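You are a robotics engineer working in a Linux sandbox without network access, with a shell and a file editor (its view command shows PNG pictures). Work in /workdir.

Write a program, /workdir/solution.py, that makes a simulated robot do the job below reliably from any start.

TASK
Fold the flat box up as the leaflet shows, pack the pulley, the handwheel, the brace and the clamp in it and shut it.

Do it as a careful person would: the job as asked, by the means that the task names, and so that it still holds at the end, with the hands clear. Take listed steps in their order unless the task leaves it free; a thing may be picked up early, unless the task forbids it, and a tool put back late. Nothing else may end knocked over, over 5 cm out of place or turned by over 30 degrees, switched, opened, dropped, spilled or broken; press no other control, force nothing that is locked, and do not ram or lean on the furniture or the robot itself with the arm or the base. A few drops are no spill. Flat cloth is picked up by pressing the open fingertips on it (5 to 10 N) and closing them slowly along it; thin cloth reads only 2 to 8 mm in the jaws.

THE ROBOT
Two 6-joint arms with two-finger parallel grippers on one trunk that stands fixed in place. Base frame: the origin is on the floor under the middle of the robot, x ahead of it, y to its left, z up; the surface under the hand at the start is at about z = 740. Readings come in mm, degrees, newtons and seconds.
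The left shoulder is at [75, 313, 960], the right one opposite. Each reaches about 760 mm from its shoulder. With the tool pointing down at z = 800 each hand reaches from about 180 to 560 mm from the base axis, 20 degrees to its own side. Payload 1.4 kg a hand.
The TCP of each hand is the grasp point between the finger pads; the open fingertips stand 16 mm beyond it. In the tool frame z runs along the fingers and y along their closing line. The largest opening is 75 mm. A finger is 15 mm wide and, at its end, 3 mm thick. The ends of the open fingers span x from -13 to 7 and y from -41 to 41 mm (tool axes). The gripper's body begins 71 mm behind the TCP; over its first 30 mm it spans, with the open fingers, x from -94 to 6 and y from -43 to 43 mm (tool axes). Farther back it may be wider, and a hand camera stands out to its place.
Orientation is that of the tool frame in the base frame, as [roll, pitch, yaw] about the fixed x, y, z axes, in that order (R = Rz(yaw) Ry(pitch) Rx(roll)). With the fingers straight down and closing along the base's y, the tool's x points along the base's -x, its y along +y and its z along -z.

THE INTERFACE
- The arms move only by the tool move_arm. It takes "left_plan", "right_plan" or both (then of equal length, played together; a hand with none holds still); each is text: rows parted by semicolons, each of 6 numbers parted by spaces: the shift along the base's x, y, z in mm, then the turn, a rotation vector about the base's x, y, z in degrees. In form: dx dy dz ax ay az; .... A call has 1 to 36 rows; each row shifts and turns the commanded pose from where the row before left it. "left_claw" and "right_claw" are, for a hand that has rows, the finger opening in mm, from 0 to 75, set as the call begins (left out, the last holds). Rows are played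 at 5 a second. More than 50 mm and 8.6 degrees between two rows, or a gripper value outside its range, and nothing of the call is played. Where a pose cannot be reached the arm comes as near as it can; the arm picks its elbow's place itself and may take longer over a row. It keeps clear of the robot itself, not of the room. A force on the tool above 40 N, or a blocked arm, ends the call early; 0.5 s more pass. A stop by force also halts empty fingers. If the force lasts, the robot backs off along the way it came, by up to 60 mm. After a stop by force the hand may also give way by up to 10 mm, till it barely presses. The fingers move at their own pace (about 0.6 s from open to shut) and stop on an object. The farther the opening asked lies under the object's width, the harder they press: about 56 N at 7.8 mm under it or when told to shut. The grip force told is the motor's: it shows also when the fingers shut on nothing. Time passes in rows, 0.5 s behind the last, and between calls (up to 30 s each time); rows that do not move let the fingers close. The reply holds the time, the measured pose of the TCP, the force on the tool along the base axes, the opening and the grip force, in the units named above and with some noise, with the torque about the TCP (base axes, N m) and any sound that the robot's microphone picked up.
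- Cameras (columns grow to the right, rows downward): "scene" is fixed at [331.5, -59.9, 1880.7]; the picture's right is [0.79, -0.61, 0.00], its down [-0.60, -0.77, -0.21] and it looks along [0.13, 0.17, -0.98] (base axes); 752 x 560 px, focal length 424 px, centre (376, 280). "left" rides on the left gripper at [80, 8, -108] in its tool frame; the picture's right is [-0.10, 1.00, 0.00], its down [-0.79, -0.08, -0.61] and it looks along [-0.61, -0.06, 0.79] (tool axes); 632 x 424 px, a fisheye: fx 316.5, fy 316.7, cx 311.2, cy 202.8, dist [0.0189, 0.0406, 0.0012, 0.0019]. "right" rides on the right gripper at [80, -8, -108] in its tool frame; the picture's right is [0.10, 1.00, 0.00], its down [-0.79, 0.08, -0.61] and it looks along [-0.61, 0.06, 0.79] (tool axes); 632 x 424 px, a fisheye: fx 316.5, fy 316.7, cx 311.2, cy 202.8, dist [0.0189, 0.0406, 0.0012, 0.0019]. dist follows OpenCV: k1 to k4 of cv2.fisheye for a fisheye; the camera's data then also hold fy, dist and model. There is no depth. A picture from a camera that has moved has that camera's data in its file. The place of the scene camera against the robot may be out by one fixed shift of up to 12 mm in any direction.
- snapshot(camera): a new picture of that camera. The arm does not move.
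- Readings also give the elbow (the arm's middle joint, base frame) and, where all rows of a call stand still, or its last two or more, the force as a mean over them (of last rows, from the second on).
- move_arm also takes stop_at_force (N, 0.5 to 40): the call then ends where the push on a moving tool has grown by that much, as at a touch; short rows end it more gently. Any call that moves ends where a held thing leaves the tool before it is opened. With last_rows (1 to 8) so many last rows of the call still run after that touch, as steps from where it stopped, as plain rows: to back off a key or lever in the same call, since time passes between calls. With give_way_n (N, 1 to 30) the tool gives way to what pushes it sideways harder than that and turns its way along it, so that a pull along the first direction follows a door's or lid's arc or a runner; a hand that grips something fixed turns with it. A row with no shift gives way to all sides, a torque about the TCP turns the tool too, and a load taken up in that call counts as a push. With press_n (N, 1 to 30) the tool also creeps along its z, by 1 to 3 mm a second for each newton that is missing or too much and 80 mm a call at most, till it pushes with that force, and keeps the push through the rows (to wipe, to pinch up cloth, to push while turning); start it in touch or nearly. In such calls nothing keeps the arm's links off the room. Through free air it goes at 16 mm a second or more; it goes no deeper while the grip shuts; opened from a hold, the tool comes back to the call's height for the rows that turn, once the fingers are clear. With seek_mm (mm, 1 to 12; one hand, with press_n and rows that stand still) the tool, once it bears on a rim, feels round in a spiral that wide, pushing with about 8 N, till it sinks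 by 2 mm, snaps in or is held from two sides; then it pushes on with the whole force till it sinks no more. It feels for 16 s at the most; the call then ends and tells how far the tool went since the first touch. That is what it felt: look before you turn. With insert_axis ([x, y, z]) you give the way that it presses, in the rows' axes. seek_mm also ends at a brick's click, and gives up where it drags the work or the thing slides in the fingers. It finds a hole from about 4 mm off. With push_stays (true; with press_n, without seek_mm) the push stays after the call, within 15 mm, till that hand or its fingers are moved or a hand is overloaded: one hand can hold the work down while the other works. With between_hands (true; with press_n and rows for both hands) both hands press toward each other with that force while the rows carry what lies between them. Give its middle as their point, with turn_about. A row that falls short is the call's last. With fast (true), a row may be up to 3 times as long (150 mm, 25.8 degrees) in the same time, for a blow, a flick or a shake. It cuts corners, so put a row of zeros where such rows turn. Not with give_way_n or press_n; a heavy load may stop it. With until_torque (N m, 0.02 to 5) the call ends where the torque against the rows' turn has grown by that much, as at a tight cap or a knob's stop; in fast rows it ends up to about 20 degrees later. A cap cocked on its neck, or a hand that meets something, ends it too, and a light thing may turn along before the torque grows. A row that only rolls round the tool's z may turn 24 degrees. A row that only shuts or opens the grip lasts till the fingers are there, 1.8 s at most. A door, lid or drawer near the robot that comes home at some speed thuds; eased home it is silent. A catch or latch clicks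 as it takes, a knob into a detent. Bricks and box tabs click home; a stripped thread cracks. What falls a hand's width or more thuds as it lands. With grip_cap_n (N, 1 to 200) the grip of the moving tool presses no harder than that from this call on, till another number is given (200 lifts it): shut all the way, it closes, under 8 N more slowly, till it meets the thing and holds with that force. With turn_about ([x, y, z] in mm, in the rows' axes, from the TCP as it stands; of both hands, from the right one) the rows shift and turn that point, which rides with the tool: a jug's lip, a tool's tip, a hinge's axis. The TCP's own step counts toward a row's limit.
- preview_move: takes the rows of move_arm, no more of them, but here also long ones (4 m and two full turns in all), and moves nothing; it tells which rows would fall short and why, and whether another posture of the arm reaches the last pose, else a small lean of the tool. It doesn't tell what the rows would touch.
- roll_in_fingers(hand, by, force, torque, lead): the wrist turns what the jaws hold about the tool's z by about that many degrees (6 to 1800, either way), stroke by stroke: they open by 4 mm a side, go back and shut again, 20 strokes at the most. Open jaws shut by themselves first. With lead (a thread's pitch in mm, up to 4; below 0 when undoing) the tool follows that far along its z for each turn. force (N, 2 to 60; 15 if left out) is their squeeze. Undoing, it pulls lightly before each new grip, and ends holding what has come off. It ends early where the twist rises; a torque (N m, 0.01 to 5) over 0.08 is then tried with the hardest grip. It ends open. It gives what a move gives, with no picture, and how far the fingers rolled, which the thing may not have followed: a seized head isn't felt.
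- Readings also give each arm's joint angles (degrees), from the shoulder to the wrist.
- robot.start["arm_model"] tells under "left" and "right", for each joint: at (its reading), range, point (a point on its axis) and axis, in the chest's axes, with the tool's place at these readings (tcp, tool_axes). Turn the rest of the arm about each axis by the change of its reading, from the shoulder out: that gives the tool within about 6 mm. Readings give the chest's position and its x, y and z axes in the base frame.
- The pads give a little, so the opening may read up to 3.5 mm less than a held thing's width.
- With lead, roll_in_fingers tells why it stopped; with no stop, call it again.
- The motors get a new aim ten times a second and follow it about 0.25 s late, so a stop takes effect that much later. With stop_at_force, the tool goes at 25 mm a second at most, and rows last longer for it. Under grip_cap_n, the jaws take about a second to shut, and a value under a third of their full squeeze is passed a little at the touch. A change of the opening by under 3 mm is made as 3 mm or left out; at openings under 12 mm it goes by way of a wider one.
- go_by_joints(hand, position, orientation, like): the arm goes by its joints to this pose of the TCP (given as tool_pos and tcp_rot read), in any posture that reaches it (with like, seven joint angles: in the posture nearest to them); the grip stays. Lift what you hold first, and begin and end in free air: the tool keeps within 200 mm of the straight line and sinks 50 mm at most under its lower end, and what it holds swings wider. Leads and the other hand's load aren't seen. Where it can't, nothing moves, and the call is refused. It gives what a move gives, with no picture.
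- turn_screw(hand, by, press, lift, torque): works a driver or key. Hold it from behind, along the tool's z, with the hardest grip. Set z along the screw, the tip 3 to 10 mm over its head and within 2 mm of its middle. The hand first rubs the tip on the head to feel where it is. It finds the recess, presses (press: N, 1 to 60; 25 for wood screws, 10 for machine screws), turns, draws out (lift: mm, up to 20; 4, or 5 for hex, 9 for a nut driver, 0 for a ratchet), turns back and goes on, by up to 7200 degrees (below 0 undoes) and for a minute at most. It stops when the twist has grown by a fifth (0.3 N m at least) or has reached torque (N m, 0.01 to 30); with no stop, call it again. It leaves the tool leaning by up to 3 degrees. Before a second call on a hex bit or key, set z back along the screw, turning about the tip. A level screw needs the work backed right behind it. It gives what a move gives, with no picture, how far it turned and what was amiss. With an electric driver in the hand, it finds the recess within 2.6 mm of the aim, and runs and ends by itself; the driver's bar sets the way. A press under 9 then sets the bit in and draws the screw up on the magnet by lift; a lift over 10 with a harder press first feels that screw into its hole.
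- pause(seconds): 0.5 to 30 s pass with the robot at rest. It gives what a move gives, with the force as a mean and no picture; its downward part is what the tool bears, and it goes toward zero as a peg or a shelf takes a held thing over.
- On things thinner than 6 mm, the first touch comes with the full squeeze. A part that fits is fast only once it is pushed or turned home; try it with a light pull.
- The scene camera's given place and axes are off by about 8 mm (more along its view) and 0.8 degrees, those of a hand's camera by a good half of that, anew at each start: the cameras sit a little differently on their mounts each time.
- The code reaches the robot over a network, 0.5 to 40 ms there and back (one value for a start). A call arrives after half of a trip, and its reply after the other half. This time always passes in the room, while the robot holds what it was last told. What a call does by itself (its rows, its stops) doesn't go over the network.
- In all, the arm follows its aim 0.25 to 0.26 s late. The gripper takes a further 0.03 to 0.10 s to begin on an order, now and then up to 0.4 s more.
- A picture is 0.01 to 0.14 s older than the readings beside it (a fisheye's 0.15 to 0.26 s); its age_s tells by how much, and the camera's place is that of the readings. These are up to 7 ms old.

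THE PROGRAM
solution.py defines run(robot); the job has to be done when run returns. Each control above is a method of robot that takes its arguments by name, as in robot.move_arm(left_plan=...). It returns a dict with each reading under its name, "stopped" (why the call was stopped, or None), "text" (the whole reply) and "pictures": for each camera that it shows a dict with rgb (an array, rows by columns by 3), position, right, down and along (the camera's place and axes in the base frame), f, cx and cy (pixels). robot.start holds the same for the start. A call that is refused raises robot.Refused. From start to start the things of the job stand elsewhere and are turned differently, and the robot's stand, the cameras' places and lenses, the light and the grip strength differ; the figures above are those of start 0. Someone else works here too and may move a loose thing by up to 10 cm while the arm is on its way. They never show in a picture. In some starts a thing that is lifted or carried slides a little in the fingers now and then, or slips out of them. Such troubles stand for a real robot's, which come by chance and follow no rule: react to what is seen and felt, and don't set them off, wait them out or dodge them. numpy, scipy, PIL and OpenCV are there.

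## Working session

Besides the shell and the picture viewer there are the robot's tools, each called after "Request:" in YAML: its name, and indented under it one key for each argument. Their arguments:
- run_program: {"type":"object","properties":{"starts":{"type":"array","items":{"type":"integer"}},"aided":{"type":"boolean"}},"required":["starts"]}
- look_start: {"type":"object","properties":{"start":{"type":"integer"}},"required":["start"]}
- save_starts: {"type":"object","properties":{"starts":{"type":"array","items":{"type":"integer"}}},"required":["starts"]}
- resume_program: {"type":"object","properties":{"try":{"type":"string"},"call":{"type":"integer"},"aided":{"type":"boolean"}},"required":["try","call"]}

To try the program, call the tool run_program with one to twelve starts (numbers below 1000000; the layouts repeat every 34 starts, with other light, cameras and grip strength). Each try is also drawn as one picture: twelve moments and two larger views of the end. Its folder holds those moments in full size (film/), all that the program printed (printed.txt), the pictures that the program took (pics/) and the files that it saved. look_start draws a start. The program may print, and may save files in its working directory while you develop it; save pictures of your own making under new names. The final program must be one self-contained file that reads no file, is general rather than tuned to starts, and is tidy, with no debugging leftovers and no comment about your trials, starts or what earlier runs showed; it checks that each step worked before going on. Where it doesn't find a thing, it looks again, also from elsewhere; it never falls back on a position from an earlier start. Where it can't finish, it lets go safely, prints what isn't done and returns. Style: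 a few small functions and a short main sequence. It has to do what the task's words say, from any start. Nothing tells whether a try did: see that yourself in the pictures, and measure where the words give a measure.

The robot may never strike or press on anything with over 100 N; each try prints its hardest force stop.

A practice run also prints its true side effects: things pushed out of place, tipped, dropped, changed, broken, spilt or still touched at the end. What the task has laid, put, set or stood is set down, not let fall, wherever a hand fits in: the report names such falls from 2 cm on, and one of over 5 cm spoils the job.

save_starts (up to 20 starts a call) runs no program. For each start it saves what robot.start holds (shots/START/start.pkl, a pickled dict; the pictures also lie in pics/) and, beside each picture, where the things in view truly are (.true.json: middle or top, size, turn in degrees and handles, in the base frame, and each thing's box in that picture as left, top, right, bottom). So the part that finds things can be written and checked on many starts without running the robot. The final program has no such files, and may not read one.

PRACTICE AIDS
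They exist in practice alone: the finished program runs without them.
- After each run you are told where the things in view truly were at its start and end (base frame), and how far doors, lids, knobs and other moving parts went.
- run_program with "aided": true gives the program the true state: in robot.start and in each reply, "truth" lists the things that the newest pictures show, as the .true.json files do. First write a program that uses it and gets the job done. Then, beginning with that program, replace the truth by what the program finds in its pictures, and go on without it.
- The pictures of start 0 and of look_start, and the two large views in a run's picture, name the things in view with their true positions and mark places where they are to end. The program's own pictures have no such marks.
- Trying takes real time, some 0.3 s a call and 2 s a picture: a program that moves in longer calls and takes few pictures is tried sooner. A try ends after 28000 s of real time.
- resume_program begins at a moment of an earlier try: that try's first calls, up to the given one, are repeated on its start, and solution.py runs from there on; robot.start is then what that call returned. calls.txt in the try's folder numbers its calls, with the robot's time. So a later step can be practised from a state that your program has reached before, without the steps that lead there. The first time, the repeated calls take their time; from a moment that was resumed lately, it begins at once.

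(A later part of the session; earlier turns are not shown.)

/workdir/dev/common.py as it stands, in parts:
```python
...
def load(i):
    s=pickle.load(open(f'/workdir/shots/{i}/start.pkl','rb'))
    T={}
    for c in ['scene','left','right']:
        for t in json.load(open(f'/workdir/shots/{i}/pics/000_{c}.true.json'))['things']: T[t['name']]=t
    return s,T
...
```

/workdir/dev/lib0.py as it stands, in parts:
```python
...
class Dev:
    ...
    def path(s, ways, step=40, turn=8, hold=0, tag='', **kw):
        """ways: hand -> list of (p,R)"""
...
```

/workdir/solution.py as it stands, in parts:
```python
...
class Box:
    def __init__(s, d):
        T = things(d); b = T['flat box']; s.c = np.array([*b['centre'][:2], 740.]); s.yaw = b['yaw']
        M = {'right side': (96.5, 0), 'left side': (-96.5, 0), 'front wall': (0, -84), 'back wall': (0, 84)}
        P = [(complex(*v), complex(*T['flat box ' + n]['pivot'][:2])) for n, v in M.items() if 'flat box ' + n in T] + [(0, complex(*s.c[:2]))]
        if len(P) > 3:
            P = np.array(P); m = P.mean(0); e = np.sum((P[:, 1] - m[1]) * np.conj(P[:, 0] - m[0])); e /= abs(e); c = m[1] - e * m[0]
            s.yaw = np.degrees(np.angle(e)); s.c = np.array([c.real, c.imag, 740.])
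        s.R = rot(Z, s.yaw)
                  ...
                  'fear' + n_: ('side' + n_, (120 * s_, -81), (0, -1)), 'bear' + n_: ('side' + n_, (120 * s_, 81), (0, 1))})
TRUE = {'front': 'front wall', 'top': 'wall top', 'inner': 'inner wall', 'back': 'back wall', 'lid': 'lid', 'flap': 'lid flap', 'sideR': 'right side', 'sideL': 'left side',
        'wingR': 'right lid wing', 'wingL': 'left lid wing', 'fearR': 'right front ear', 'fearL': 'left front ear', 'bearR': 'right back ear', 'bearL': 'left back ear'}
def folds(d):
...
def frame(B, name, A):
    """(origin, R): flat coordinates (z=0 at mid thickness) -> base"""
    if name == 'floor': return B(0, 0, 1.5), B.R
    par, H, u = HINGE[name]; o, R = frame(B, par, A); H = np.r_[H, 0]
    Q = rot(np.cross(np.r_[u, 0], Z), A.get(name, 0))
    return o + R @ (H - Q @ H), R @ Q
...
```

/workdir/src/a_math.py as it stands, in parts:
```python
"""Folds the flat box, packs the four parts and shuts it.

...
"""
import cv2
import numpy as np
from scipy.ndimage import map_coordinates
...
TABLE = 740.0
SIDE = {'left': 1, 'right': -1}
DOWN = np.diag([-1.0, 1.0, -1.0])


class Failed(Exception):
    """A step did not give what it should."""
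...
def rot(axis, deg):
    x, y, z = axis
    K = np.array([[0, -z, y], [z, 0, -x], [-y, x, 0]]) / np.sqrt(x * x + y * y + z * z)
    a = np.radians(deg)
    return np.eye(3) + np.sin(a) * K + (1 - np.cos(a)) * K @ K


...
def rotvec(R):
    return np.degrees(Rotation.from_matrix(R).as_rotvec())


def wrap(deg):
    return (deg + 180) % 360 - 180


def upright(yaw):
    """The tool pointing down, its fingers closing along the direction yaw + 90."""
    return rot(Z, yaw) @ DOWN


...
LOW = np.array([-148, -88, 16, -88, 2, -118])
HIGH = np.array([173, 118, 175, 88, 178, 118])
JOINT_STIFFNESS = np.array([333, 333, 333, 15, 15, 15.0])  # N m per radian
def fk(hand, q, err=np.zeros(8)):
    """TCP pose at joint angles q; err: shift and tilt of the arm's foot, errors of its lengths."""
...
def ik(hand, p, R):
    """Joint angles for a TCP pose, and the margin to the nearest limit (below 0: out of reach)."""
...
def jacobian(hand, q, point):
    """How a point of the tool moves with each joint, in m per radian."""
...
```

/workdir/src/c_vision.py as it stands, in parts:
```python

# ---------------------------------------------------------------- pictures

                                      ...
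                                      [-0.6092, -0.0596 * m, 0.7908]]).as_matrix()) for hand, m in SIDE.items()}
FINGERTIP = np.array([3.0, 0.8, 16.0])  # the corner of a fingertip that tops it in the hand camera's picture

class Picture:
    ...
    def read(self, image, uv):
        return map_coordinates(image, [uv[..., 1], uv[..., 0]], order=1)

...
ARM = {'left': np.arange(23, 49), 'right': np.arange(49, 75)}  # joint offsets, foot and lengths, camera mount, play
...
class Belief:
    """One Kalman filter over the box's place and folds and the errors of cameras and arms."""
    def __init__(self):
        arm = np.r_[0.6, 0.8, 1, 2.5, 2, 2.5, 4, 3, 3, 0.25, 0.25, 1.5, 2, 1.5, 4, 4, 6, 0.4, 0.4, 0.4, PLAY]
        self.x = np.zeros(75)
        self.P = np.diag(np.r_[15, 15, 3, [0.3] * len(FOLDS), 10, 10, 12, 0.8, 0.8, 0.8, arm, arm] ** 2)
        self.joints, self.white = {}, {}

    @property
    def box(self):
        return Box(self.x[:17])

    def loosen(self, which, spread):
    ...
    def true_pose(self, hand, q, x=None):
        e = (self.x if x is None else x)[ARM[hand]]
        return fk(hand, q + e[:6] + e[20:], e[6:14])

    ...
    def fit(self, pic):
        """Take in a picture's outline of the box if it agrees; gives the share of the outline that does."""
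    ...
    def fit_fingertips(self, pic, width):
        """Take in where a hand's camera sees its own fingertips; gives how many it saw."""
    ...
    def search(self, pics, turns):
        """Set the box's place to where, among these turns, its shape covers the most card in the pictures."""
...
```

```bash
cd /workdir; sed -i 's/FINGERTIP = np.array(\[3.0, 0.8, 16.0\])/FINGERTIP = np.array([5.8, 1.7, 16.0])/' src/c_vision.py; for n in 25 26 27 28 36 37; do echo "--- e$n"; cat dev/e$n.py | cut -c1-260; done; ls runs | tr '\n' ' '; ls runs/074_start5
```

```text
--- e25
def run(robot):
    d = Dev(robot); d.resume('058_start5', 300); d.B = B = Box(d); B = look(d); h = 'right'; A = folds(d)
    G = lambda k, x, f, a=0, back=0, fz=0, b=0: grip(h, B, 'flap', dict(back=a, lid=b, flap=f), (x, 300), -90, k, -fz * Z, back)
    k, x = best_of(h, [(1, 0), (-1, 0)], lambda k, x: [G(k, x, f) for f in (65, 100, 150)])
    transit(d, h, G(k, x, A['flap'], back=60), 50); mv(d, h, [G(k, x, A['flap'], back=3)], step=14, tag=' up '); mv(d, h, [G(k, x, 70, back=3)], 0, hold=3, tag='grip')
    mv(d, h, [G(k, x, f, fz=2, back=3) for f in np.linspace(75, 150, 10)], hold=1, tag='turn'); wait(d); d.snap('scene'); say(folds(d))
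    mv(d, h, [G(k, x, f, back=3) for f in np.linspace(150, 88, 8)], tag='back'); B0 = B
    d.snap('scene'); say(folds(d))
    # left holds the box down
    R = rot(B.R[:, 0], 45) @ flip(tool(B.yaw), 'left'); P = lambda y, z, f=0: at('left', B(0, y, z), R, -f * Z)
    transit(d, 'left', P(-110, 80), 50); mv(d, 'left', [P(-90, 50), P(-90, 50, 4), P(-90, 50, 10)], step=10, tag='pin')
    mv(d, h, [G(k, x, 88 - a / 4, a * .65, back=3, b=a * .35) for a in np.linspace(0, 60, 10)], hold=1, tag='raise'); wait(d); d.snap('scene'); say(folds(d))
    mv(d, h, [G(k, x, 88, a * .65, back=3, b=a * .35) for a in np.linspace(55, 28, 4)], tag='back')
    mv(d, h, [G(k, x, 88, 18, back=3, b=10), G(k, x, 88, 18, back=70, b=10)], 50, step=12, tag='off'); home(d, h); look(d); say(folds(d))
    d.save()
--- e26
def run(robot):
    d = Dev(robot); d.resume('059_start5', 318); d.B = B = Box(d); h = 'right'; d.by('left', [0, 10, 60]); B = look(d); A = d.F = {'lid': 9.8, 'wingL': 63, 'wingR': 0, **folds(d)}
    pin_floor(d, B)
    G = lambda k, a, b, f, back=0, fy=0: grip(h, B, 'flap', dict(back=a, lid=b, flap=f), (0, 303), -90, k, B.R @ [0, fy, 0], back)
    a, b, f = A['back'], A['lid'], A['flap']
    k, = best_of(h, [(1,), (-1,)], lambda k: [G(k, a, b, f), G(k, 90, 0, 0)])
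    transit(d, h, G(k, a, b, f, 60), 50); mv(d, h, [G(k, a, b, f)], step=14, tag=' up '); mv(d, h, [G(k, a, b, f)], 0, hold=3, tag='grip')
    mv(d, h, [G(k, a + (90 - a) * t, b * (1 - t), f * (1 - t) - 12 * t, fy=-3 * t) for t in np.linspace(0, 1, 12)], hold=1, tag='raise'); wait(d); d.snap('scene'); say(folds(d))
    mv(d, h, [G(k, a, 0, 0) for a in (80, 70, 60)], tag='back')
    mv(d, h, [G(k, 55, 0, 0), G(k, 55, 0, 0, 70)], 50, step=14, tag='off'); home(d, h); look(d); say(folds(d))
    d.save()
--- e27
def run(robot):
    d = Dev(robot); d.resume('060_start5', 332); d.B = B = Box(d); h = 'right'; d.F = {'wingL': 63, 'wingR': 0, 'flap': 0}
    wing(d, B, h, 1); home(d, h); B = look(d); say(folds(d))
    wing(d, B, h, -1); home(d, h); look(d); say(folds(d))
    d.save()
--- e28
def run(robot):
    d = Dev(robot); d.resume('061_start5', 354); d.B = B = Box(d); h = 'right'
    scissor(d, h, 93.5, 215, 0, 38.3, 125); home(d, h); look(d); say(folds(d))
    scissor(d, h, -93.5, 215, 180, 38.3, 80); home(d, h); look(d); say(folds(d))
    d.save()
--- e36
def run(robot):
    d = Dev(robot); d.resume('072_start5', 453); d.B = B = Box(d); h = 'right'; remember(d); say(B.c, B.yaw); x = 0; o = (180, 30)
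    def Q(y, z, lean, w=0, fy=0, fz=0):
        R = rot(B.R[:, 0], lean) @ flip(tool(B.yaw), 'left'); s = np.sign(R[:, 1] @ B.R[:, 1])
        return at('left', B(0, y, z), R, B.R @ [0, fy, fz], y=-s * w / 2)
    def P(k, t, y, z, lean, fy=0, fz=0): return at(h, B(x, y, z), rot(B.R[:, 1], t) @ rot(B.R[:, 0], -lean) @ tool(B.yaw + k), B.R @ [0, fy, fz])
    d.path({'left': [Q(-72, 67, 7, 75, 5, -2)], h: [P(*o, 88, 38, 50, -5)]}, step=6, hold=1, tag='die'); d.snap('scene'); say(folds(d))
    for lean, z, fz in ((2, 66, -3), (-4, 66, -5), (-9, 66, -6)):
        mv(d, 'left', [Q(-72, z, lean, 75, 4, fz)], step=4, turn=3, hold=1, tag='tuck')
    d.path({'left': [Q(-80, 70, -15, 75, 0, -6)], h: [P(*o, 88, 38, 50, -1)]}, step=6, turn=3, hold=1, tag='out')
    mv(d, 'left', [Q(-80, 69, -15, 75, 0, -12)], step=4, hold=1, tag='home!'); wait(d); look(d); say(folds(d))
    mv(d, 'left', [Q(-80, 72, -15, 75), Q(-80, 130, -15, 75)], step=8, tag='off'); mv(d, h, [P(*o, 120, 45, 50), P(*o, 140, 120, 40)], step=12, tag='off')
    home(d, 'left'); home(d, h); look(d); say(folds(d)); wait(d, 30); d.snap('scene'); say(folds(d))
    d.save()
--- e37
def run(robot):
    d = Dev(robot); d.resume('075_start5', 15); d.B = B = Box(d); remember(d); B = look(d)
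    for pin, args in (((-60, -50), (96.5, 55, 0, 48.2, 'sideR', 10)), ((0, 45), (93.5, 225, 0, 38.3, 'wingR', 0))):
        up = pin1(d, 'left', *pin); look(d)
        try: crease(d, *args)
        except Fail: d.by('right', 60 * Z)
        up(); home(d, 'right'); look(d)
    d.save()
003_start5 004_start5 005_start5 006_start5 007_start5 007_start6 008_start5 009_start5 010_start5 011_start5 012_start5 013_start5 014_start5 015_start5 016_start5 017_start5 018_start5 019_start5 020_start5 021_start5 022_start5 023_start5 024_start5 025_start5 026_start5 027_start5 028_start5 029_start5 030_start5 031_start5 032_start5 033_start5 034_start5 035_start5 036_start5 037_start5 038_start5 039_start5 040_start5 041_start5 042_start5 043_start5 044_start5 045_start5 046_start5 047_start5 048_start5 049_start5 050_start5 051_start5 052_start5 053_start5 054_start5 055_start5 056_start5 057_start5 058_start5 059_start5 060_start5 061_start5 062_start5 063_start5 064_start5 065_start5 066_start5 067_start5 068_start5 069_start5 070_start5 071_start5 072_start5 073_start5 074_start5 075_start5 076_start5 calls.txt
film
film.png
log.pkl
log.txt
pics
printed.txt
solution.py
```

```bash
cd /workdir; cat > dev/fr.py <<'E'
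import sys, pickle, glob, numpy as np
exec(open('src/a_math.py').read())
np.set_printoptions(precision=2, suppress=True, linewidth=200)
def pose(r,h): return np.array(r[h+'_tool_pos']), Rotation.from_euler('xyz', r[h+'_tcp_rot'], degrees=True).as_matrix()
for run in sys.argv[1:]:
    L=pickle.load(open(f'runs/{run}/log.pkl','rb')); prev={}
    for tag,r,n,cmd in L:
        if 'left_tool_pos' not in r: continue
        if r.get('stopped') or 'out of reach' in r['text']: print(n,'STOP'); break
        for h in SIDE:
            qc=ik(h,*cmd[h])[0]; q=ik(h,*pose(r,h))[0]
            if h in prev and np.abs(qc-prev[h]).max()>0.5 and cmd[h][0][2]>790: print(n,tag[:7].ljust(7),h[0],'dq',(qc-prev[h]).round(),'err',q-qc,(pose(r,h)[0]-cmd[h][0]).round(1),'F',np.round(r[h+'_contact_force']))
            prev[h]=qc
E
python3 dev/fr.py 007_start5 007_start6 2>&1 | head -50
```

```text
Traceback (most recent call last):
  File "/workdir/dev/fr.py", line 7, in <module>
    for tag,r,n,cmd in L:
        ^^^^^^^^^^^
ValueError: not enough values to unpack (expected 4, got 2)
```

```bash
cd /workdir; python3 dev/fr.py 053_start5 2>&1 | head -70 | cut -c1-170
```

```text
6 lift    r dq [-0. -5. -2.  9. -0. -0.] err [ 0.08  0.09  0.22 -0.3   0.05  0.06] [-0.5  0.2 -1.4] F [-1. -1. -1.]
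7 home    r dq [-61. -26.   3.  20.   1. -29.] err [ 0.2   0.    0.24 -0.22  0.32  0.3 ] [ 0.   0.4 -1. ] F [ 2. -1.  0.]
43         r dq [  1.  -1. -21.  23.  -3.   1.] err [-0.46  0.31 -0.62  0.39 -0.33 -0.32] [ 0.7 -2.6  0.7] F [-3.  1. -1.]
44 home    r dq [-30. -30.  19.   8.   0. -94.] err [-0.3   0.74 -0.99  0.47 -0.05  0.  ] [ 0.9 -2.7  0.6] F [ 1. -1. -0.]
55 STOP
```

```bash
cd /workdir; cat > src/d_hands.py <<'E'


# ---------------------------------------------------------------- moving and looking

class Touch(NamedTuple):
    """A fingertip's place, the tool's axes and its push, in the box frame; finger: the tip's place on the closing line."""
    point: tuple
    R: np.ndarray
    force: tuple = (0, 0, 0)
    finger: float = 0.0

    def by(self, shift):
        return self._replace(point=np.add(self.point, shift))

    def pushing(self, *force):
        return self._replace(force=force)


GIVE = 0.11  # mm per N that the fingers yield unseen by the motors
SLACK = np.array([0.2, 0.12, 0.24, 0.3, 0.32, 0.32])  # how far friction keeps each joint behind its aim


class Job:
    """The robot, the pose last asked of each hand, and what is believed of the box."""

    def __init__(self, robot):
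        self.robot, self.now, self.belief = robot, dict(robot.start), Belief()
        self.aim = {hand: self.reading(hand) for hand in SIDE}

    @property
    def box(self):
        return self.belief.box

    def reading(self, hand):
        return (np.array(self.now[hand + '_tool_pos'], float),
                Rotation.from_euler('xyz', self.now[hand + '_tcp_rot'], degrees=True).as_matrix())

    def width(self, hand):
        return self.now[hand + '_gripper_width']

    def grip(self, hand):
        return self.now[hand + '_grip_force']

    def push(self, hand):
        return -self.box.R.T @ self.now[hand + '_contact_force']

    def tip(self, hand, finger=0.0):
        """Where a fingertip is, in the box frame."""
        p, R = self.belief.true_pose(hand, ik(hand, *self.reading(hand))[0])
        return self.box.R.T @ (p + R @ [0, finger, 16] - self.box.centre)

    def command(self, hand, touch):
        """The pose to ask for so that the soft arm ends at a touch."""
        box, finger = self.box, np.array([0, touch.finger, 16])
        force, R = box.R @ touch.force, box.R @ touch.R
        p = box(*touch.point) + GIVE * force - R @ finger
        ask = p, R
        for _ in range(2):
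            got = self.belief.true_pose(hand, ik(hand, *ask)[0])
            ask = ask[0] + p - got[0], R @ got[1].T @ ask[1]
        if not force.any():
            return ask
        q = ik(hand, *ask)[0]
        bent = fk(hand, q + np.degrees(jacobian(hand, q, finger).T @ force / JOINT_STIFFNESS))
        return bent[0] + ask[0] - fk(hand, q)[0], bent[1]

    def margin(self, hand, touches):
        return min(ik(hand, *self.command(hand, touch))[1] for touch in touches)

    def choose(self, hand, options, touches, enough=6):
        """The first of the options whose touches are well within reach, or else the nearest to that."""
        best = (-np.inf, None)
        for option in options:
            best = max(best, (self.margin(hand, touches(*option)), option), key=lambda pair: pair[0])
            if best[0] >= enough:
                break
        trace(self, 'choose', hand, best[1], round(best[0]))  # dev
        return best[1]

    def play(self, ways, step, turn, hold, **settings):
        """Takes the hands through poses; tells whether they got to the end."""
        rows = {hand: [] for hand in ways}
        for k in range(max(map(len, ways.values()))):
            legs = {}
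            for hand, way in ways.items():
                (p0, R0), (p, R) = self.aim[hand], way[min(k, len(way) - 1)]
                legs[hand], self.aim[hand] = np.r_[p - p0, rotvec(R @ R0.T)], (p, R)
            n = 1 + int(max(max(np.linalg.norm(d[:3]) / step, np.linalg.norm(d[3:]) / turn) for d in legs.values()))
            for hand, leg in legs.items():
                rows[hand] += [' '.join(f'{v:.3f}' for v in leg / n)] * n
        for i in range(0, len(rows[hand]) + hold, 36):
            plans = {h + '_plan': '; '.join((rows[h] + ['0 0 0 0 0 0'] * hold)[i:i + 36]) for h in ways}
            self.now.update(self.robot.move_arm(**plans, **settings))
            trace_move(self, ways)  # dev
            if self.now['stopped'] or 'out of reach' in self.now['text']:
                self.aim.update({h: self.reading(h) for h in (SIDE if self.now['stopped'] else ways)})
                return False
        return True

    def move(self, hand, touches, claw=None, cap=200, step=10, turn=8, hold=0, other=None):
        """Takes a hand through touches, and with it the other hand through its own."""
        ways = {hand: [self.command(hand, touch) for touch in touches]}
        if other:
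            ways[OTHER[hand]] = [self.command(OTHER[hand], touch) for touch in other]
        grip = {} if claw is None else {hand + '_claw': float(np.clip(claw, 0, 75)), 'grip_cap_n': cap}
        return self.play(ways, step, turn, hold, **grip)

    def wait(self, seconds):
        self.now.update(self.robot.pause(seconds=seconds))

    def fly(self, hand, pose, claw=None, height=120):
        """Takes a hand up, by its joints across, and down to a pose in free air."""
        def rise(p, R):
            lift = max(TABLE + height - p[2], 0)
            return [np.clip(ik(hand, p + k * lift * Z, R)[0], LOW + 3, HIGH - 3) for k in ((0.5, 1) if lift else (0,))]
        grip = {} if claw is None else {hand + '_claw': claw, 'grip_cap_n': 200}
        for _ in range(2):
            up, down = rise(*self.aim[hand]), rise(*pose)[::-1]
            across = np.linspace(up[-1], down[0], int(np.abs(down[0] - up[-1]).max() / 7) + 2)[1:-1]
            if self.play({hand: [fk(hand, q) for q in (*up, *across, *down)] + [pose]}, 48, 8.4, 1, **grip):
                q = ik(hand, *self.reading(hand))[0]
                self.aim[hand] = fk(hand, q + np.clip(ik(hand, *pose)[0] - q, -2 * SLACK, 2 * SLACK))
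                return
        raise Failed(f'the {hand} hand does not get through')

    def hover(self, hand, touch, claw=None, height=120):
        self.fly(hand, self.command(hand, touch), claw, height)

    def home(self, hand, height=120):
        self.fly(hand, (np.array([250, 500.0 * SIDE[hand], 940]), upright(30 * SIDE[hand])), height=height)

    def picture(self, camera):
        return self.belief.picture(camera, self.robot.snapshot(camera=camera)['pictures'][camera])
E
python3 - <<'E'
import re
p='/workdir/src/a_math.py'; s=open(p).read()
s=s.replace('import cv2\n','from typing import NamedTuple\n\nimport cv2\n').replace("SIDE = {'left': 1, 'right': -1}\n","SIDE = {'left': 1, 'right': -1}\nOTHER = {'left': 'right', 'right': 'left'}\n")
open(p,'w').write(s)
p='/workdir/src/c_vision.py'; s=open(p).read()
s=s.replace("""        self.joints, self.white = {}, {}

    @property
    def box(self):
        return Box(self.x[:17])
""","""        self.joints, self.white, self.made = {}, {}, (None, None)

    @property
    def box(self):
        if not np.array_equal(self.made[0], self.x[:17]):
            self.made = self.x[:17].copy(), Box(self.x[:17])
        return self.made[1]
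""")
open(p,'w').write(s)
E
cat > dev/tail.py <<'E'


# ================= development harness
import pickle, time
np.set_printoptions(precision=1, suppress=True, linewidth=200)
_LOG = open('log.txt', 'w'); _V = open('moves.txt', 'w')
TRUE = {'front': 'front wall', 'rim': 'wall top', 'inner': 'inner wall', 'back': 'back wall', 'lid': 'lid', 'flap': 'lid flap', 'near side': 'right side', 'far side': 'left side',
        'near wing': 'right lid wing', 'far wing': 'left lid wing', 'near front ear': 'right front ear', 'far front ear': 'left front ear', 'near back ear': 'right back ear', 'far back ear': 'left back ear'}
class Spy:
    def __init__(s, robot): s.r = robot; s.start = robot.start; s.n = 0; s.T = {}; s.shown = {}; s.log = []; s.take(robot.start); s.Refused = robot.Refused
    def take(s, rep): s.T.update({t['name']: t for t in rep.get('truth', [])}); s.t = rep.get('time_s', getattr(s, 't', 0))
    def __getattr__(s, name):
        if name.startswith('_'): raise AttributeError(name)
        def call(**k):
            rep = getattr(s.r, name)(**k); s.n += 1; s.take(rep); return rep
        return call
    def folds(s): return {k: s.T['flat box ' + v]['now'] for k, v in TRUE.items() if 'flat box ' + v in s.T}
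    def place(s):
        if 'flat box' not in s.T: return np.zeros(3)
        b = s.T['flat box']; c = complex(*b['centre'][:2]); M = {'right side': 96.5, 'left side': -96.5, 'front wall': -84j, 'back wall': 84j}
        P = np.array([(v, complex(*s.T['flat box ' + n]['pivot'][:2])) for n, v in M.items() if 'flat box ' + n in s.T] + [(0, c)])
        if len(P) < 4: return np.array([c.real, c.imag, b['yaw']])
        m = P.mean(0); e = np.sum((P[:, 1] - m[1]) * np.conj(P[:, 0] - m[0])); e /= abs(e); c = m[1] - e * m[0]
        return np.array([c.real, c.imag, np.degrees(np.angle(e))])
    def changes(s):
        ch = {k: round(v) for k, v in s.folds().items() if abs(v - s.shown.get(k, 0)) > 1.5}; s.shown.update(ch); return ch or ''
def trace(job, *a):
    for f in (_LOG, _V): print(job.robot.n, *a, file=f, flush=True)
def trace_move(job, ways):
    import sys
    f = sys._getframe(2)
    while f.f_code.co_name in ('move', 'fly', 'hover', 'home', 'play'): f = f.f_back
    extra = [l.strip()[:110] for l in job.now['text'].split('\n') if 'reach' in l or 'heard' in l]; ch = job.robot.changes()
    for h in ways:
        q, qa = ik(h, *job.reading(h))[0], ik(h, *job.aim[h])[0]
        job.robot.log.append((job.robot.n, f.f_code.co_name, h, q, qa, job.now[h + '_contact_force'], job.tip(h)))
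        print(job.robot.n, f.f_code.co_name, h[0], job.tip(h).round().astype(int), 'F', job.push(h).round().astype(int), 'w', job.width(h), 'g', round(job.grip(h)), (job.now['stopped'] or '')[:70], extra or '', ch, file=_V, flush=True)
    if job.now['stopped'] or any('reach' in e for e in extra): print(job.robot.n, f.f_code.co_name, 'STOP', (job.now['stopped'] or '')[:70], extra or '', file=_LOG, flush=True)
def trace_look(job, what):
    e = job.belief.x[:3] - job.robot.place(); e[2] = wrap(e[2]); F = job.robot.folds()
    print(job.robot.n, 'look', what, job.belief.x[:3], 'err', e, {k: (round(v), round(F[k])) for k, v in job.box.fold.items() if k in F and abs(v - F[k]) > 3} or '', file=_V, flush=True)
def checkpoint(job, name):
    spy = job.robot
    pickle.dump(({k: v for k, v in job.__dict__.items() if k not in ('robot', 'now', 'belief')}, {k: v for k, v in job.now.items() if k != 'pictures'}, {k: v for k, v in job.belief.__dict__.items() if k != 'made'}, spy.n, spy.T, spy.shown), open('cp_%s.pkl' % name.replace(' ', '_'), 'wb'))
    pickle.dump(spy.log, open('log.pkl', 'wb'))
    trace(job, '== %s t=%.0f' % (name, spy.t), spy.place(), {k: round(v) for k, v in spy.folds().items() if abs(v) > 3})
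def begin(robot, run=None, name=None):
    spy = Spy(robot)
    if run is None: return Job(spy)
    job = Job.__new__(Job); d, now, b, spy.n, T, spy.shown = pickle.load(open('/workdir/runs/%s/cp_%s.pkl' % (run, name.replace(' ', '_')), 'rb'))
    job.__dict__.update(d); job.robot, job.now, job.belief = spy, now, Belief(); job.belief.__dict__.update(b); spy.T = {**T, **spy.T}
    return job
E
cat > dev/mk.sh <<'E'
cd /workdir; cat src/*.py dev/tail.py "$@" > solution.py; python3 -m py_compile solution.py
E
cat > dev/f1.py <<'E'
def viewpoints(job, hand, target, headings, height=150):
    box = job.box; out = []
    foot = box.R.T @ (np.array([60, 300 * SIDE[hand], TABLE]) - box.centre)
    way = np.degrees(np.arctan2(target[1] - foot[1], target[0] - foot[0]))
    for heading, lean in headings:
        def view(back, tilt):
            d = rot(Z, way + heading) @ X
            return [Touch(np.array([*target, height]) - 90 * d - back * rot(Z, way) @ X, rot(rot(Z, way) @ Y, -tilt) @ rot(rot(Z, way) @ X, lean) @ upright(way + heading))]
        out += view(*job.choose(hand, [(b, t) for b in (0, 60, 120, 200, -60, -120) for t in (0, 15, 30)], view))
    return out
def run(robot):
    job = begin(robot); b = job.belief; t0 = time.time()
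    pic = b.picture('scene', robot.start['pictures']['scene']); trace(job, 'search', b.search([pic], range(0, 360, 3)), b.fit(pic)); trace_look(job, 'scene')
    for hand in ('right',):
        for v in viewpoints(job, hand, (0, 70), ((0, 0), (-70, -20), (70, 20))):
            job.hover(hand, v, 75); pic = job.picture(hand); n = b.fit_fingertips(pic, job.width(hand)); trace(job, hand, n, round(b.fit(pic), 2)); trace_look(job, hand)
    job.home('right'); trace(job, 'scene', round(b.fit(job.picture('scene')), 2)); trace_look(job, 'scene'); checkpoint(job, 'seen')
    def press(s, k, t):
        a, c = np.array([138 * s, 86, 3.]), np.array([88 * s, 134, 3.]); d = c - a; way = np.degrees(np.arctan2(d[1], d[0]))
        return Touch((a + c) / 2, rot(d, t) @ upright(way + k))
    def carried(T, k):
        Q = rot(Z, k * turn); return Touch(Q @ (T.point - C) + C + k * shift, Q @ T.R)
    C = np.array([0, 70., 0]); turn = 30; shift = job.box.R.T @ [-30, 0, 0]
    T = press(*job.choose('right', [(s, k, t) for t in (0, 10, -10, 20, -20) for s in (1, -1) for k in (90, -90)], lambda *o: [press(*o), carried(press(*o), 1), press(*o).by(40 * Z)]))
    job.hover('right', T.by(30 * Z), 66); trace(job, 'hover', round(b.fit(job.picture('right')), 2)); trace_look(job, 'right')
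    for z in (10, 6, 3, 0, -3, -6): job.move('right', [T.by(z * Z)], step=4, hold=1)
    job.move('right', [T.pushing(0, 0, -12)], step=4, hold=1); p0 = job.robot.place(); checkpoint(job, 'pressed')
    W = [carried(T, k) for k in np.linspace(0, 1, 7)]; way = []
    for u, v in zip(W, W[1:]):
        e = v.point - u.point; way.append(v.pushing(*(5 * e / np.linalg.norm(e) - 12 * Z)))
    job.move('right', way + [W[-1].pushing(0, 0, -12)], step=12, turn=4, hold=1); job.move('right', [W[-1], W[-1].by(40 * Z)], step=12)
    want = job.box(*(rot(Z, turn) @ -C + C + shift)); job.home('right'); job.picture('scene'); trace(job, 'from', p0, 'to', job.robot.place(), 'wanted', want[:2], 'arm', b.x[ARM['right']][:20], 'real', round(time.time() - t0)); checkpoint(job, 'end')
E
sh dev/mk.sh dev/f1.py
```

```text
(no output)
```

Request:
run_program:
  starts: [0,5,6]
  aided: true

```text
start 0: the program ran to its end; ended at 39 s after 21 calls; force stops 0; side effects: none; picture: runs/077_start0/film.png
truly, at the start (base frame, mm): flat box middle [519.0, -166.0, 741.0], turned 138.0 degrees; pulley middle [596.0, 177.0, 753.0], turned 166.0 degrees; flat box inside top [518.0, -167.0, 743.0], turned 138.0 degrees; handwheel middle [520.0, 195.0, 753.0], turned 176.0 degrees; brace middle [578.0, 101.0, 753.0], turned 158.0 degrees; clamp middle [502.0, 119.0, 753.0], turned -169.0 degrees; flat box right back ear middle [357.0, -164.0, 741.0], turned to 0.0 degrees (shut 90.0, open 0.0); flat box right side middle [430.0, -84.0, 741.0], turned to 0.0 degrees (shut 90.0, open 0.0); flat box right lid wing middle [293.0, -250.0, 741.0], turned to 0.0 degrees (shut 90.0, open 0.0); flat box back wall middle [446.0, -246.0, 741.0], turned to -0.0 degrees (shut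 90.0, open 0.0); flat box lid middle [377.0, -322.0, 741.0], turned to 0.0 degrees (shut 90.0, open 0.0); flat box right front ear middle [504.0, -3.0, 741.0], turned to -0.0 degrees (shut 90.0, open 0.0); flat box lid flap middle [310.0, -395.0, 741.0], turned to 0.0 degrees (shut 90.0, open 0.0); flat box front wall middle [592.0, -86.0, 741.0], turned to -0.0 degrees (shut 90.0, open 0.0); flat box left back ear middle [535.0, -327.0, 741.0], turned to 0.0 degrees (shut 90.0, open 0.0); flat box wall top middle [611.0, -66.0, 741.0], turned to 0.0 degrees (shut 90.0, open 0.0)
truly, at the end (base frame, mm): flat box middle [461.0, -148.0, 742.0], turned 165.0 degrees; pulley middle [596.0, 177.0, 753.0], turned 166.0 degrees; flat box inside top [461.0, -150.0, 743.0], turned 165.0 degrees; handwheel middle [520.0, 195.0, 753.0], turned 176.0 degrees; brace middle [578.0, 101.0, 753.0], turned 158.0 degrees; clamp middle [502.0, 119.0, 753.0], turned -169.0 degrees; flat box lid flap middle [382.0, -447.0, 742.0], turned to 0.0 degrees (shut 90.0, open 0.0); flat box right lid wing middle [299.0, -327.0, 742.0], turned to 0.4 degrees (shut 90.0, open 0.0); flat box lid middle [407.0, -352.0, 741.0], turned to 0.0 degrees (shut 90.0, open 0.0); flat box right back ear middle [317.0, -221.0, 742.0], turned to 0.0 degrees (shut 90.0, open 0.0); flat box left lid wing middle [513.0, -383.0, 742.0], turned to 0.1 degrees (shut 90.0, open 0.0); flat box back wall middle [434.0, -253.0, 742.0], turned to -0.0 degrees (shut 90.0, open 0.0); fan carrier middle [636.0, 489.0, 764.0], turned 0.0 degrees; folded teal t-shirt middle [461.0, -791.0, 771.0], turned -89.0 degrees; folded teal t-shirt middle [469.0, -787.0, 750.0], turned -91.0 degrees; flat box left back ear middle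 [550.0, -283.0, 742.0], turned to 0.0 degrees (shut 90.0, open 0.0)
truly, parts that move: flat box right back ear turns from 90 (shut) to 0 (open) degrees: 0 at the start, 0 to 0.1 on the way, 0 at the end; flat box right side turns from 90 (shut) to 0 (open) degrees: 0 at the start, -0.1 to 0 on the way, 0 at the end; flat box right lid wing turns from 90 (shut) to 0 (open) degrees: 0 at the start, 0 to 0.4 on the way, 0.4 at the end; flat box back wall turns from 90 (shut) to 0 (open) degrees: -0 at the start, -0.1 to -0 on the way, -0 at the end; flat box lid turns from 90 (shut) to 0 (open) degrees: 0 at the start, 0 to 0.2 on the way, 0 at the end; flat box right front ear turns from 90 (shut) to 0 (open) degrees: -0 at the start, -0 to -0 on the way, 0 at the end; flat box lid flap turns from 90 (shut) to 0 (open) degrees: 0 at the start, 0 to 0 on the way, 0 at the end; flat box front wall turns from 90 (shut) to 0 (open) degrees: -0 at the start, -0 to -0 on the way, -0 at the end

start 5: the program crashed; ended at 15 s after 6 calls; force stops 0; side effects: none; picture: runs/077_start5/film.png
truly, at the start (base frame, mm): flat box middle [483.0, -30.0, 741.0], turned 174.0 degrees; pulley middle [395.0, 237.0, 753.0], turned 27.0 degrees; flat box inside top [483.0, -31.0, 743.0], turned 174.0 degrees; handwheel middle [465.0, 272.0, 753.0], turned 37.0 degrees; brace middle [360.0, 306.0, 753.0], turned 19.0 degrees; clamp middle [429.0, 342.0, 753.0], turned 52.0 degrees; order tray middle [412.0, 289.0, 745.0], turned 27.0 degrees; flat box right side middle [363.0, -16.0, 741.0], turned to 0.0 degrees (shut 90.0, open 0.0); flat box right back ear middle [351.0, -123.0, 741.0], turned to 0.0 degrees (shut 90.0, open 0.0); flat box right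 front ear middle [375.0, 93.0, 741.0], turned to -0.0 degrees (shut 90.0, open 0.0); flat box right lid wing middle [349.0, -230.0, 741.0], turned to 0.0 degrees (shut 90.0, open 0.0); flat box inner wall middle [501.0, 132.0, 741.0], turned to 0.0 degrees (shut 90.0, open 0.0); flat box back wall middle [471.0, -137.0, 741.0], turned to -0.0 degrees (shut 90.0, open 0.0); flat box wall top middle [498.0, 105.0, 741.0], turned to -0.0 degrees (shut 90.0, open 0.0); flat box front wall middle [495.0, 78.0, 741.0], turned to -0.0 degrees (shut 90.0, open 0.0); flat box lid middle [459.0, -240.0, 741.0], turned to 0.0 degrees (shut 90.0, open 0.0)
truly, at the end (base frame, mm): flat box middle [483.0, -30.0, 741.0], turned 174.0 degrees; pulley middle [395.0, 237.0, 753.0], turned 27.0 degrees; flat box inside top [483.0, -31.0, 743.0], turned 174.0 degrees; handwheel middle [465.0, 272.0, 753.0], turned 37.0 degrees; brace middle [360.0, 306.0, 753.0], turned 19.0 degrees; clamp middle [429.0, 342.0, 753.0], turned 52.0 degrees; flat box lid middle [459.0, -240.0, 741.0], turned to 0.0 degrees (shut 90.0, open 0.0); flat box back wall middle [471.0, -137.0, 741.0], turned to -0.0 degrees (shut 90.0, open 0.0); flat box left lid wing middle [569.0, -255.0, 741.0], turned to 0.0 degrees (shut 90.0, open 0.0); flat box left back ear middle [591.0, -150.0, 741.0], turned to 0.0 degrees (shut 90.0, open 0.0); flat box right lid wing middle [349.0, -230.0, 741.0], turned to 0.0 degrees (shut 90.0, open 0.0); flat box lid flap middle [448.0, -338.0, 741.0], turned to 0.0 degrees (shut 90.0, open 0.0); order tray middle [412.0, 289.0, 745.0], turned 27.0 degrees; flat box right back ear middle [351.0, -123.0, 741.0], turned to 0.0 degrees (shut 90.0, open 0.0); flat box left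 side middle [603.0, -43.0, 741.0], turned to 0.0 degrees (shut 90.0, open 0.0); flat box right side middle [363.0, -16.0, 741.0], turned to 0.0 degrees (shut 90.0, open 0.0)
truly, parts that move: flat box right side turns from 90 (shut) to 0 (open) degrees: 0 at the start, 0 to 0 on the way, 0 at the end; flat box right back ear turns from 90 (shut) to 0 (open) degrees: 0 at the start, 0 to 0 on the way, 0 at the end; flat box right front ear turns from 90 (shut) to 0 (open) degrees: -0 at the start, -0 to -0 on the way, -0 at the end; flat box right lid wing turns from 90 (shut) to 0 (open) degrees: 0 at the start, 0 to 0 on the way, 0 at the end; flat box inner wall turns from 90 (shut) to 0 (open) degrees: 0 at the start, 0 to 0 on the way, 0 at the end; flat box back wall turns from 90 (shut) to 0 (open) degrees: -0 at the start, -0 to -0 on the way, -0 at the end; flat box wall top turns from 90 (shut) to 0 (open) degrees: -0 at the start, -0 to -0 on the way, -0 at the end; flat box front wall turns from 90 (shut) to 0 (open) degrees: -0 at the start, -0 to -0 on the way, -0 at the end
Traceback (most recent call last):
  File "solution.py", line 644, in run
    job.hover(hand, v, 75); pic = job.picture(hand); n = b.fit_fingertips(pic, job.width(hand)); trace(job, hand, n, round(b.fit(pic), 2)); trace_look(job, hand)
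    ~~~~~~~~~^^^^^^^^^^^^^
  File "solution.py", line 570, in hover
    self.fly(hand, self.command(hand, touch), claw, height)
    ~~~~~~~~^^^^^^^^^^^^^^^^^^^^^^^^^^^^^^^^^^^^^^^^^^^^^^^
  File "solution.py", line 567, in fly
    raise Failed(f'the {hand} hand does not get through')
<run_path>.Failed: the right hand does not get through

start 6: the program ran to its end; ended at 40 s after 21 calls; force stops 0; side effects: none; picture: runs/077_start6/film.png
truly, at the start (base frame, mm): flat box middle [456.0, -202.0, 741.0], turned 162.0 degrees; pulley middle [472.0, 109.0, 753.0], turned 44.0 degrees; flat box inside top [455.0, -204.0, 743.0], turned 162.0 degrees; handwheel middle [528.0, 164.0, 753.0], turned 54.0 degrees; brace middle [417.0, 165.0, 753.0], turned 36.0 degrees; clamp middle [473.0, 220.0, 753.0], turned 69.0 degrees; flat box right side middle [341.0, -165.0, 741.0], turned to 0.0 degrees (shut 90.0, open 0.0); flat box right front ear middle [375.0, -61.0, 741.0], turned to -0.0 degrees (shut 90.0, open 0.0); order tray middle [472.0, 165.0, 745.0], turned 44.0 degrees; flat box right back ear middle [308.0, -268.0, 741.0], turned to 0.0 degrees (shut 90.0, open 0.0); flat box front wall middle [489.0, -99.0, 741.0], turned to -0.0 degrees (shut 90.0, open 0.0); flat box wall top middle [497.0, -73.0, 741.0], turned to -0.0 degrees (shut 90.0, open 0.0); flat box inner wall middle [506.0, -48.0, 741.0], turned to -0.0 degrees (shut 90.0, open 0.0); flat box back wall middle [422.0, -305.0, 741.0], turned to -0.0 degrees (shut 90.0, open 0.0); flat box right lid wing middle [285.0, -372.0, 741.0], turned to 0.0 degrees (shut 90.0, open 0.0); flat box left side middle [570.0, -239.0, 741.0], turned to 0.0 degrees (shut 90.0,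 open 0.0)
truly, at the end (base frame, mm): flat box middle [405.0, -205.0, 742.0], turned -174.0 degrees; pulley middle [472.0, 109.0, 753.0], turned 44.0 degrees; flat box inside top [405.0, -207.0, 743.0], turned -174.0 degrees; handwheel middle [528.0, 164.0, 753.0], turned 54.0 degrees; brace middle [417.0, 165.0, 753.0], turned 36.0 degrees; clamp middle [473.0, 220.0, 753.0], turned 69.0 degrees; flat box right lid wing middle [318.0, -430.0, 742.0], turned to 0.5 degrees (shut 90.0, open 0.0); order tray middle [472.0, 165.0, 745.0], turned 44.0 degrees; flat box lid flap middle [439.0, -513.0, 742.0], turned to 0.0 degrees (shut 90.0, open 0.0); flat box right back ear middle [297.0, -325.0, 742.0], turned to 0.0 degrees (shut 90.0, open 0.0); flat box lid middle [428.0, -415.0, 741.0], turned to 0.7 degrees (shut 90.0, open 0.0); flat box inner wall middle [387.0, -44.0, 742.0], turned to 0.0 degrees (shut 90.0, open 0.0); flat box wall top middle [390.0, -70.0, 742.0], turned to 0.0 degrees (shut 90.0, open 0.0); flat box back wall middle [416.0, -313.0, 742.0], turned to -0.9 degrees (shut 90.0, open 0.0); flat box front wall middle [393.0, -98.0, 742.0], turned to 0.1 degrees (shut 90.0, open 0.0); flat box right side middle [285.0, -218.0, 741.0], turned to -1.6 degrees (shut 90.0, open 0.0)
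truly, parts that move: flat box right side turns from 90 (shut) to 0 (open) degrees: 0 at the start, -1.6 to 0 on the way, -1.6 at the end; flat box right front ear turns from 90 (shut) to 0 (open) degrees: -0 at the start, -0 to -0 on the way, 0 at the end; flat box right back ear turns from 90 (shut) to 0 (open) degrees: 0 at the start, 0 to 0 on the way, 0 at the end; flat box front wall turns from 90 (shut) to 0 (open) degrees: -0 at the start, -0 to 0.1 on the way, 0.1 at the end; flat box wall top turns from 90 (shut) to 0 (open) degrees: -0 at the start, -0 to -0 on the way, 0 at the end; flat box inner wall turns from 90 (shut) to 0 (open) degrees: -0 at the start, -0 to -0 on the way, 0 at the end; flat box back wall turns from 90 (shut) to 0 (open) degrees: -0 at the start, -1 to -0 on the way, -0.9 at the end; flat box right lid wing turns from 90 (shut) to 0 (open) degrees: 0 at the start, 0 to 0.5 on the way, 0.5 at the end
```

```bash
cd /workdir; for r in runs/077*; do cat $r/moves.txt | cut -c1-230; tail -3 $r/printed.txt; done
```

```text
0 search 0.9447977607329999 0.84765625
0 look scene [ 538.6 -157.5  137.5] err [19.5  8.5  0.1] 
0 choose right (0, 0) 22
0 choose right (0, 0) 9
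0 choose right (0, 0) 9
1 run r [ 52 142 151] F [-2 -2  0] w 75.0 g 0   
2 right 2 0.96
2 look right [ 523.8 -167.6  137.3] err [ 4.8 -1.6 -0.2] 
3 run r [ 88  45 151] F [-1 -3  2] w 75.0 g 0   
4 right 2 0.98
4 look right [ 523.2 -167.5  137.3] err [ 4.2 -1.5 -0.2] 
5 run r [-51 144 150] F [-2 -1  0] w 75.0 g 0   
6 right 2 0.95
6 look right [ 523.5 -168.2  137.5] err [ 4.5 -2.2 -0. ] 
7 run r [-26 432 184] F [ 3 -1 -1] w 75.0 g 0   
8 scene 0.95
8 look scene [ 523.8 -168.4  137.4] err [ 4.8 -2.4 -0. ] 
8 == seen t=19 [ 519.  -166.   137.5] {}
8 choose right (1, 90, 0) 46
9 run r [111 111  32] F [ 0 -1 -1] w 66.0 g 0   
10 hover 0.82
10 look right [ 523.7 -168.2  137.4] err [ 4.7 -2.2 -0.1] 
11 run r [113 111  14] F [ 1  0 -2] w 66.0 g 0   
12 run r [113 111  10] F [1 1 1] w 66.0 g 0   
13 run r [113 111   7] F [ 0 -2  0] w 66.0 g 0   
14 run r [113 111   4] F [-1  0 -1] w 66.0 g 0   
15 run r [113 111   3] F [ 1 -1 -7] w 66.0 g 0   
16 run r [114 111   3] F [  2   0 -14] w 65.8 g 0   
17 run r [113 111   3] F [  0  -1 -14] w 65.8 g 0   
17 == pressed t=30 [ 519.  -166.   137.5] {}
18 run r [102 177   3] F [ -3   2 -18] w 65.8 g 0   
19 run r [102 182  44] F [0 0 1] w 66.0 g 0   
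20 run r [-28 431 183] F [-1  1  0] w 66.0 g 0   
21 from [ 519.  -166.   137.5] to [ 468.4 -159.6  158.2] wanted [ 461.6 -151.4] arm [ 0.1  0.  -0.1 -0.4  1.1 -2.5  1.7  0.5  0.5 -0.  -0.   0.1 -0.3 -0.1 -3.3 -0.9  7.8 -0.1 -0.   0.2] real 19
21 == end t=39 [ 468.4 -159.6  158.2] {}
0 search 1.1006269986971455 0.9881889763779528
0 look scene [472.4 -31.1 173.3] err [-10.6  -1.5  -0.4] 
0 choose right (0, 0) 21
0 choose right (0, 0) 7
0 choose right (0, 0) 7
1 run r [ 76 119 150] F [-1 -1  0] w 74.9 g 0   
2 right 2 0.99
2 look right [491.5 -30.2 173.5] err [ 8.5 -0.6 -0.3] 
3 run r [ 72  16 150] F [2 2 0] w 74.9 g 0   
4 right 2 0.99
4 look right [492.1 -29.6 173.6] err [ 9.1  0.2 -0. ] 
5 run r [-25 157 148] F [ 9  2 -1] w 74.9 g 0  ['right hand out of reach, approached as far as the arm can: row 27 (row 27: joint 4 at its end (1 is at the sho'] 
6 run r [-24 156 149] F [-3 -1  1] w 74.9 g 0  ['right hand out of reach, approached as far as the arm can: row 3 (row 3: joint 4 at its end (1 is at the shoul'] 
  File "solution.py", line 567, in fly
    raise Failed(f'the {hand} hand does not get through')
<run_path>.Failed: the right hand does not get through
0 search 1.0941913311298077 0.900398406374502
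0 look scene [ 444.5 -206.3  162.3] err [-11.3  -4.1   0.3] 
0 choose right (0, 0) 28
0 choose right (0, 0) 18
0 choose right (0, 0) 18
1 run r [ 83 104 150] F [ 2  0 -1] w 74.9 g 0   
2 right 2 0.9
2 look right [ 462.6 -199.7  162.5] err [6.8 2.5 0.4] 
3 run r [ 59   3 151] F [0 0 0] w 74.9 g 0   
4 right 2 0.82
4 look right [ 464.1 -199.4  162.3] err [8.3 2.8 0.2] 
5 run r [ -3 159 150] F [2 0 0] w 74.9 g 0   
6 right 2 0.98
6 look right [ 465.4 -199.1  162.4] err [9.6 3.1 0.3] 
7 run r [103 356 185] F [-3  2  2] w 74.9 g 0   
8 scene 0.92
8 look scene [ 465.6 -199.3  162.4] err [9.8 2.9 0.3] 
8 == seen t=20 [ 455.8 -202.2  162.1] {}
8 choose right (1, 90, 0) 41
9 run r [113 110  34] F [-1  1 -2] w 66.0 g 0   
10 hover 0.82
10 look right [ 465.7 -199.5  162.4] err [9.9 2.7 0.3] 
11 run r [113 109  14] F [-1  0 -1] w 66.0 g 0   
12 run r [114 109   9] F [ 1  0 -1] w 66.0 g 0   
13 run r [113 110   7] F [-1  0 -1] w 66.0 g 0   
14 run r [113 110   4] F [ 0  0 -1] w 66.0 g 0   
15 run r [113 110   3] F [  1   2 -11] w 65.7 g 0   
16 run r [113 111   2] F [  0   3 -15] w 65.7 g 0   
17 run r [113 110   3] F [  1   2 -15] w 65.7 g 0   
17 == pressed t=31 [ 455.8 -202.2  162.1] {}
18 run r [106 168   2] F [ -4   2 -18] w 65.7 g 0   {'near side': -2}
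19 run r [107 170  43] F [1 1 3] w 66.0 g 0   
20 run r [102 356 185] F [-2  1  0] w 66.0 g 0   
21 from [ 455.8 -202.2  162.1] to [ 414.  -212.8 -179.9] wanted [ 399.5 -197.9] arm [-0.1 -0.2 -0.2 -2.7 -0.9  1.8 -1.9 -0.5  1.   0.1 -0.   0.  -0.  -0.2  1.2 -1.6 -5.8 -0.1  0.   0.1] real 19
21 == end t=40 [ 414.  -212.8 -179.9] {}
```

```bash
cd /workdir; python3 - <<'E'
import sys,pickle; sys.path.insert(0,'dev')
from common import *
exec(open('src/a_math.py').read())
np.set_printoptions(precision=2, suppress=True, linewidth=200)
s,t=load(5)
for j in s['arm_model']['right']['joints'] if isinstance(s['arm_model']['right'],dict) else s['arm_model']['right']: print(j.get('at'),j.get('range'))
for st in (0,6):
  prev=None
  for n,tag,h,q,qa,F,tip in pickle.load(open(f'runs/077_start{st}/log.pkl','rb')):
    if prev is not None and tip[2]>5: print(n,'dq',(qa-prev).round(),'err',q-qa)
    prev=qa
E
tail -5 runs/077_start5/calls.txt | cut -c1-600
```

```text
2 4.0 s snapshot
3 7.7 s move_arm
4 7.7 s snapshot
5 14.1 s move_arm
6 15.3 s move_armTraceback (most recent call last):
  File "<stdin>", line 6, in <module>
KeyError: 'joints'
```

```bash
cd /workdir; python3 - <<'E'
import sys,pickle; sys.path.insert(0,'dev')
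from common import *
exec(open('src/a_math.py').read())
np.set_printoptions(precision=2, suppress=True, linewidth=200)
s,t=load(5)
print(str(s['arm_model']['right'])[:900])
for st in (0,6):
  prev=None
  for n,tag,h,q,qa,F,tip in pickle.load(open(f'runs/077_start{st}/log.pkl','rb')):
    if prev is not None and tip[2]>5: print(n,'q',q.round(),'dq',(qa-prev).round(),'err',q-qa)
    prev=qa
E
```

```text
{'at': [46.3, 21.74, 0.0, 84.8, 73.47, 90.2, 46.16], 'range': [[-148.0, 173.0], [-88.0, 118.0], [0.0, 0.0], [2.0, 175.0], [-88.0, 88.0], [2.0, 178.0], [-118.0, 118.0]], 'point': [[60.0, -300.0, -40.9], [73.8, -285.5, 0.0], [73.8, -285.5, 0.0], [141.3, -214.8, 245.2], [315.4, -32.7, 233.0], [342.7, -4.1, 159.0], [315.5, -32.8, 123.7]], 'axis': [[0.0, 0.0, 1.0], [-0.723, 0.6909, 0.0], [0.0, 0.0, 0.0], [-0.723, 0.6909, 0.0], [-0.723, 0.6909, 0.0], [-0.6909, -0.723, 0.0002], [0.0024, -0.0026, -1.0]], 'slides': [False, False, False, False, False, False, False], 'tcp': [271.8, -33.2, -7.4], 'tool_axes': [[-1.0, -0.0025, -0.0024], [-0.0025, 1.0, -0.0026], [0.0024, -0.0026, -1.0]]}
3 q [ 26.  36.  74.  76. 108.  87.] dq [ 14.   7. -12.  10.  18.  87.] err [ 0.17  0.   -0.14  0.03 -0.17 -0.14]
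5 q [ -4.  37.  73.  77.  70. -84.] dq [ -30.    1.   -1.    1.  -39. -171.] err [ 0.12 -0.04  0.   -0.21  0.3   0.45]
7 q [-44.  11. 102.  67.  90. -15.] dq [-40. -26.  29. -10.  20.  70.] err [-0.01  0.35 -0.04  0.03 -0.12 -0.41]
9 q [ 20.  34. 106.  40.  89.  19.] dq [ 64.  24.   4. -27.  -1.  34.] err [-0.3   0.13  0.14 -0.36 -0.09 -0.24]
11 q [ 20.  37. 107.  36.  89.  19.] dq [ 0.  3.  1. -4. -0.  0.] err [ 0.02 -0.43  0.41 -0.04  0.09 -0.23]
12 q [ 20.  37. 108.  36.  89.  19.] dq [ 0.  1.  0. -1. -0.  0.] err [ 0.06 -0.44  0.34  0.03  0.09 -0.19]
13 q [ 20.  38. 107.  35.  89.  19.] dq [ 0.  0.  0. -1. -0.  0.] err [ 0.09 -0.27  0.16  0.18  0.15 -0.16]
19 q [ 16.  23. 122.  36.  88. -14.] dq [-0. -7. -2. 11.  0.  0.] err [-0.05 -0.36  0.37 -0.   -0.42 -0.  ]
20 q [-44.  11. 102.  67.  90. -14.] dq [-61. -13. -19.  31.   1.   0.] err [ 0.26  0.16  0.47 -0.82 -0.05  0.26]
3 q [ 21.  29.  85.  75. 110.  86.] dq [ 17.  17. -22.  15.  20.  86.] err [-0.05  0.04 -0.37  0.27  0.14  0.07]
5 q [-11.  28.  86.  74.  72. -88.] dq [ -33.   -1.    1.   -0.  -38. -175.] err [ 0.07 -0.02 -0.   -0.12 -0.01  0.2 ]
7 q [-44.  11. 102.  67.  90. -14.] dq [-33. -18.  16.  -7.  18.  74.] err [-0.08 -0.12  0.14 -0.18 -0.15 -0.08]
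9 q [ 10.  24. 124.  36.  91. -21.] dq [ 54.  13.  22. -32.   1.  -6.] err [-0.01 -0.19 -0.04  0.2  -0.19 -0.05]
11 q [ 10.  27. 125.  31.  91. -21.] dq [-0.  4.  1. -4.  0. -0.] err [-0.01 -0.16  0.03  0.06 -0.26 -0.07]
12 q [ 10.  28. 125.  30.  91. -21.] dq [-0.  1.  0. -1.  0. -0.] err [-0.02 -0.13  0.13 -0.06 -0.26 -0.08]
13 q [  9.  28. 125.  30.  91. -21.] dq [-0.  1.  0. -1.  0. -0.] err [-0.19 -0.22  0.02  0.14 -0.26 -0.15]
19 q [  2.  17. 131.  35.  91. -58.] dq [ 0. -8. -3. 12.  2.  0.] err [ 0.1  -0.02  0.18 -0.24  0.09  0.18]
20 q [-44.  11. 102.  67.  90. -14.] dq [-46.  -6. -29.  32.  -1.  44.] err [-0.03  0.29 -0.44  0.12  0.1  -0.23]
```

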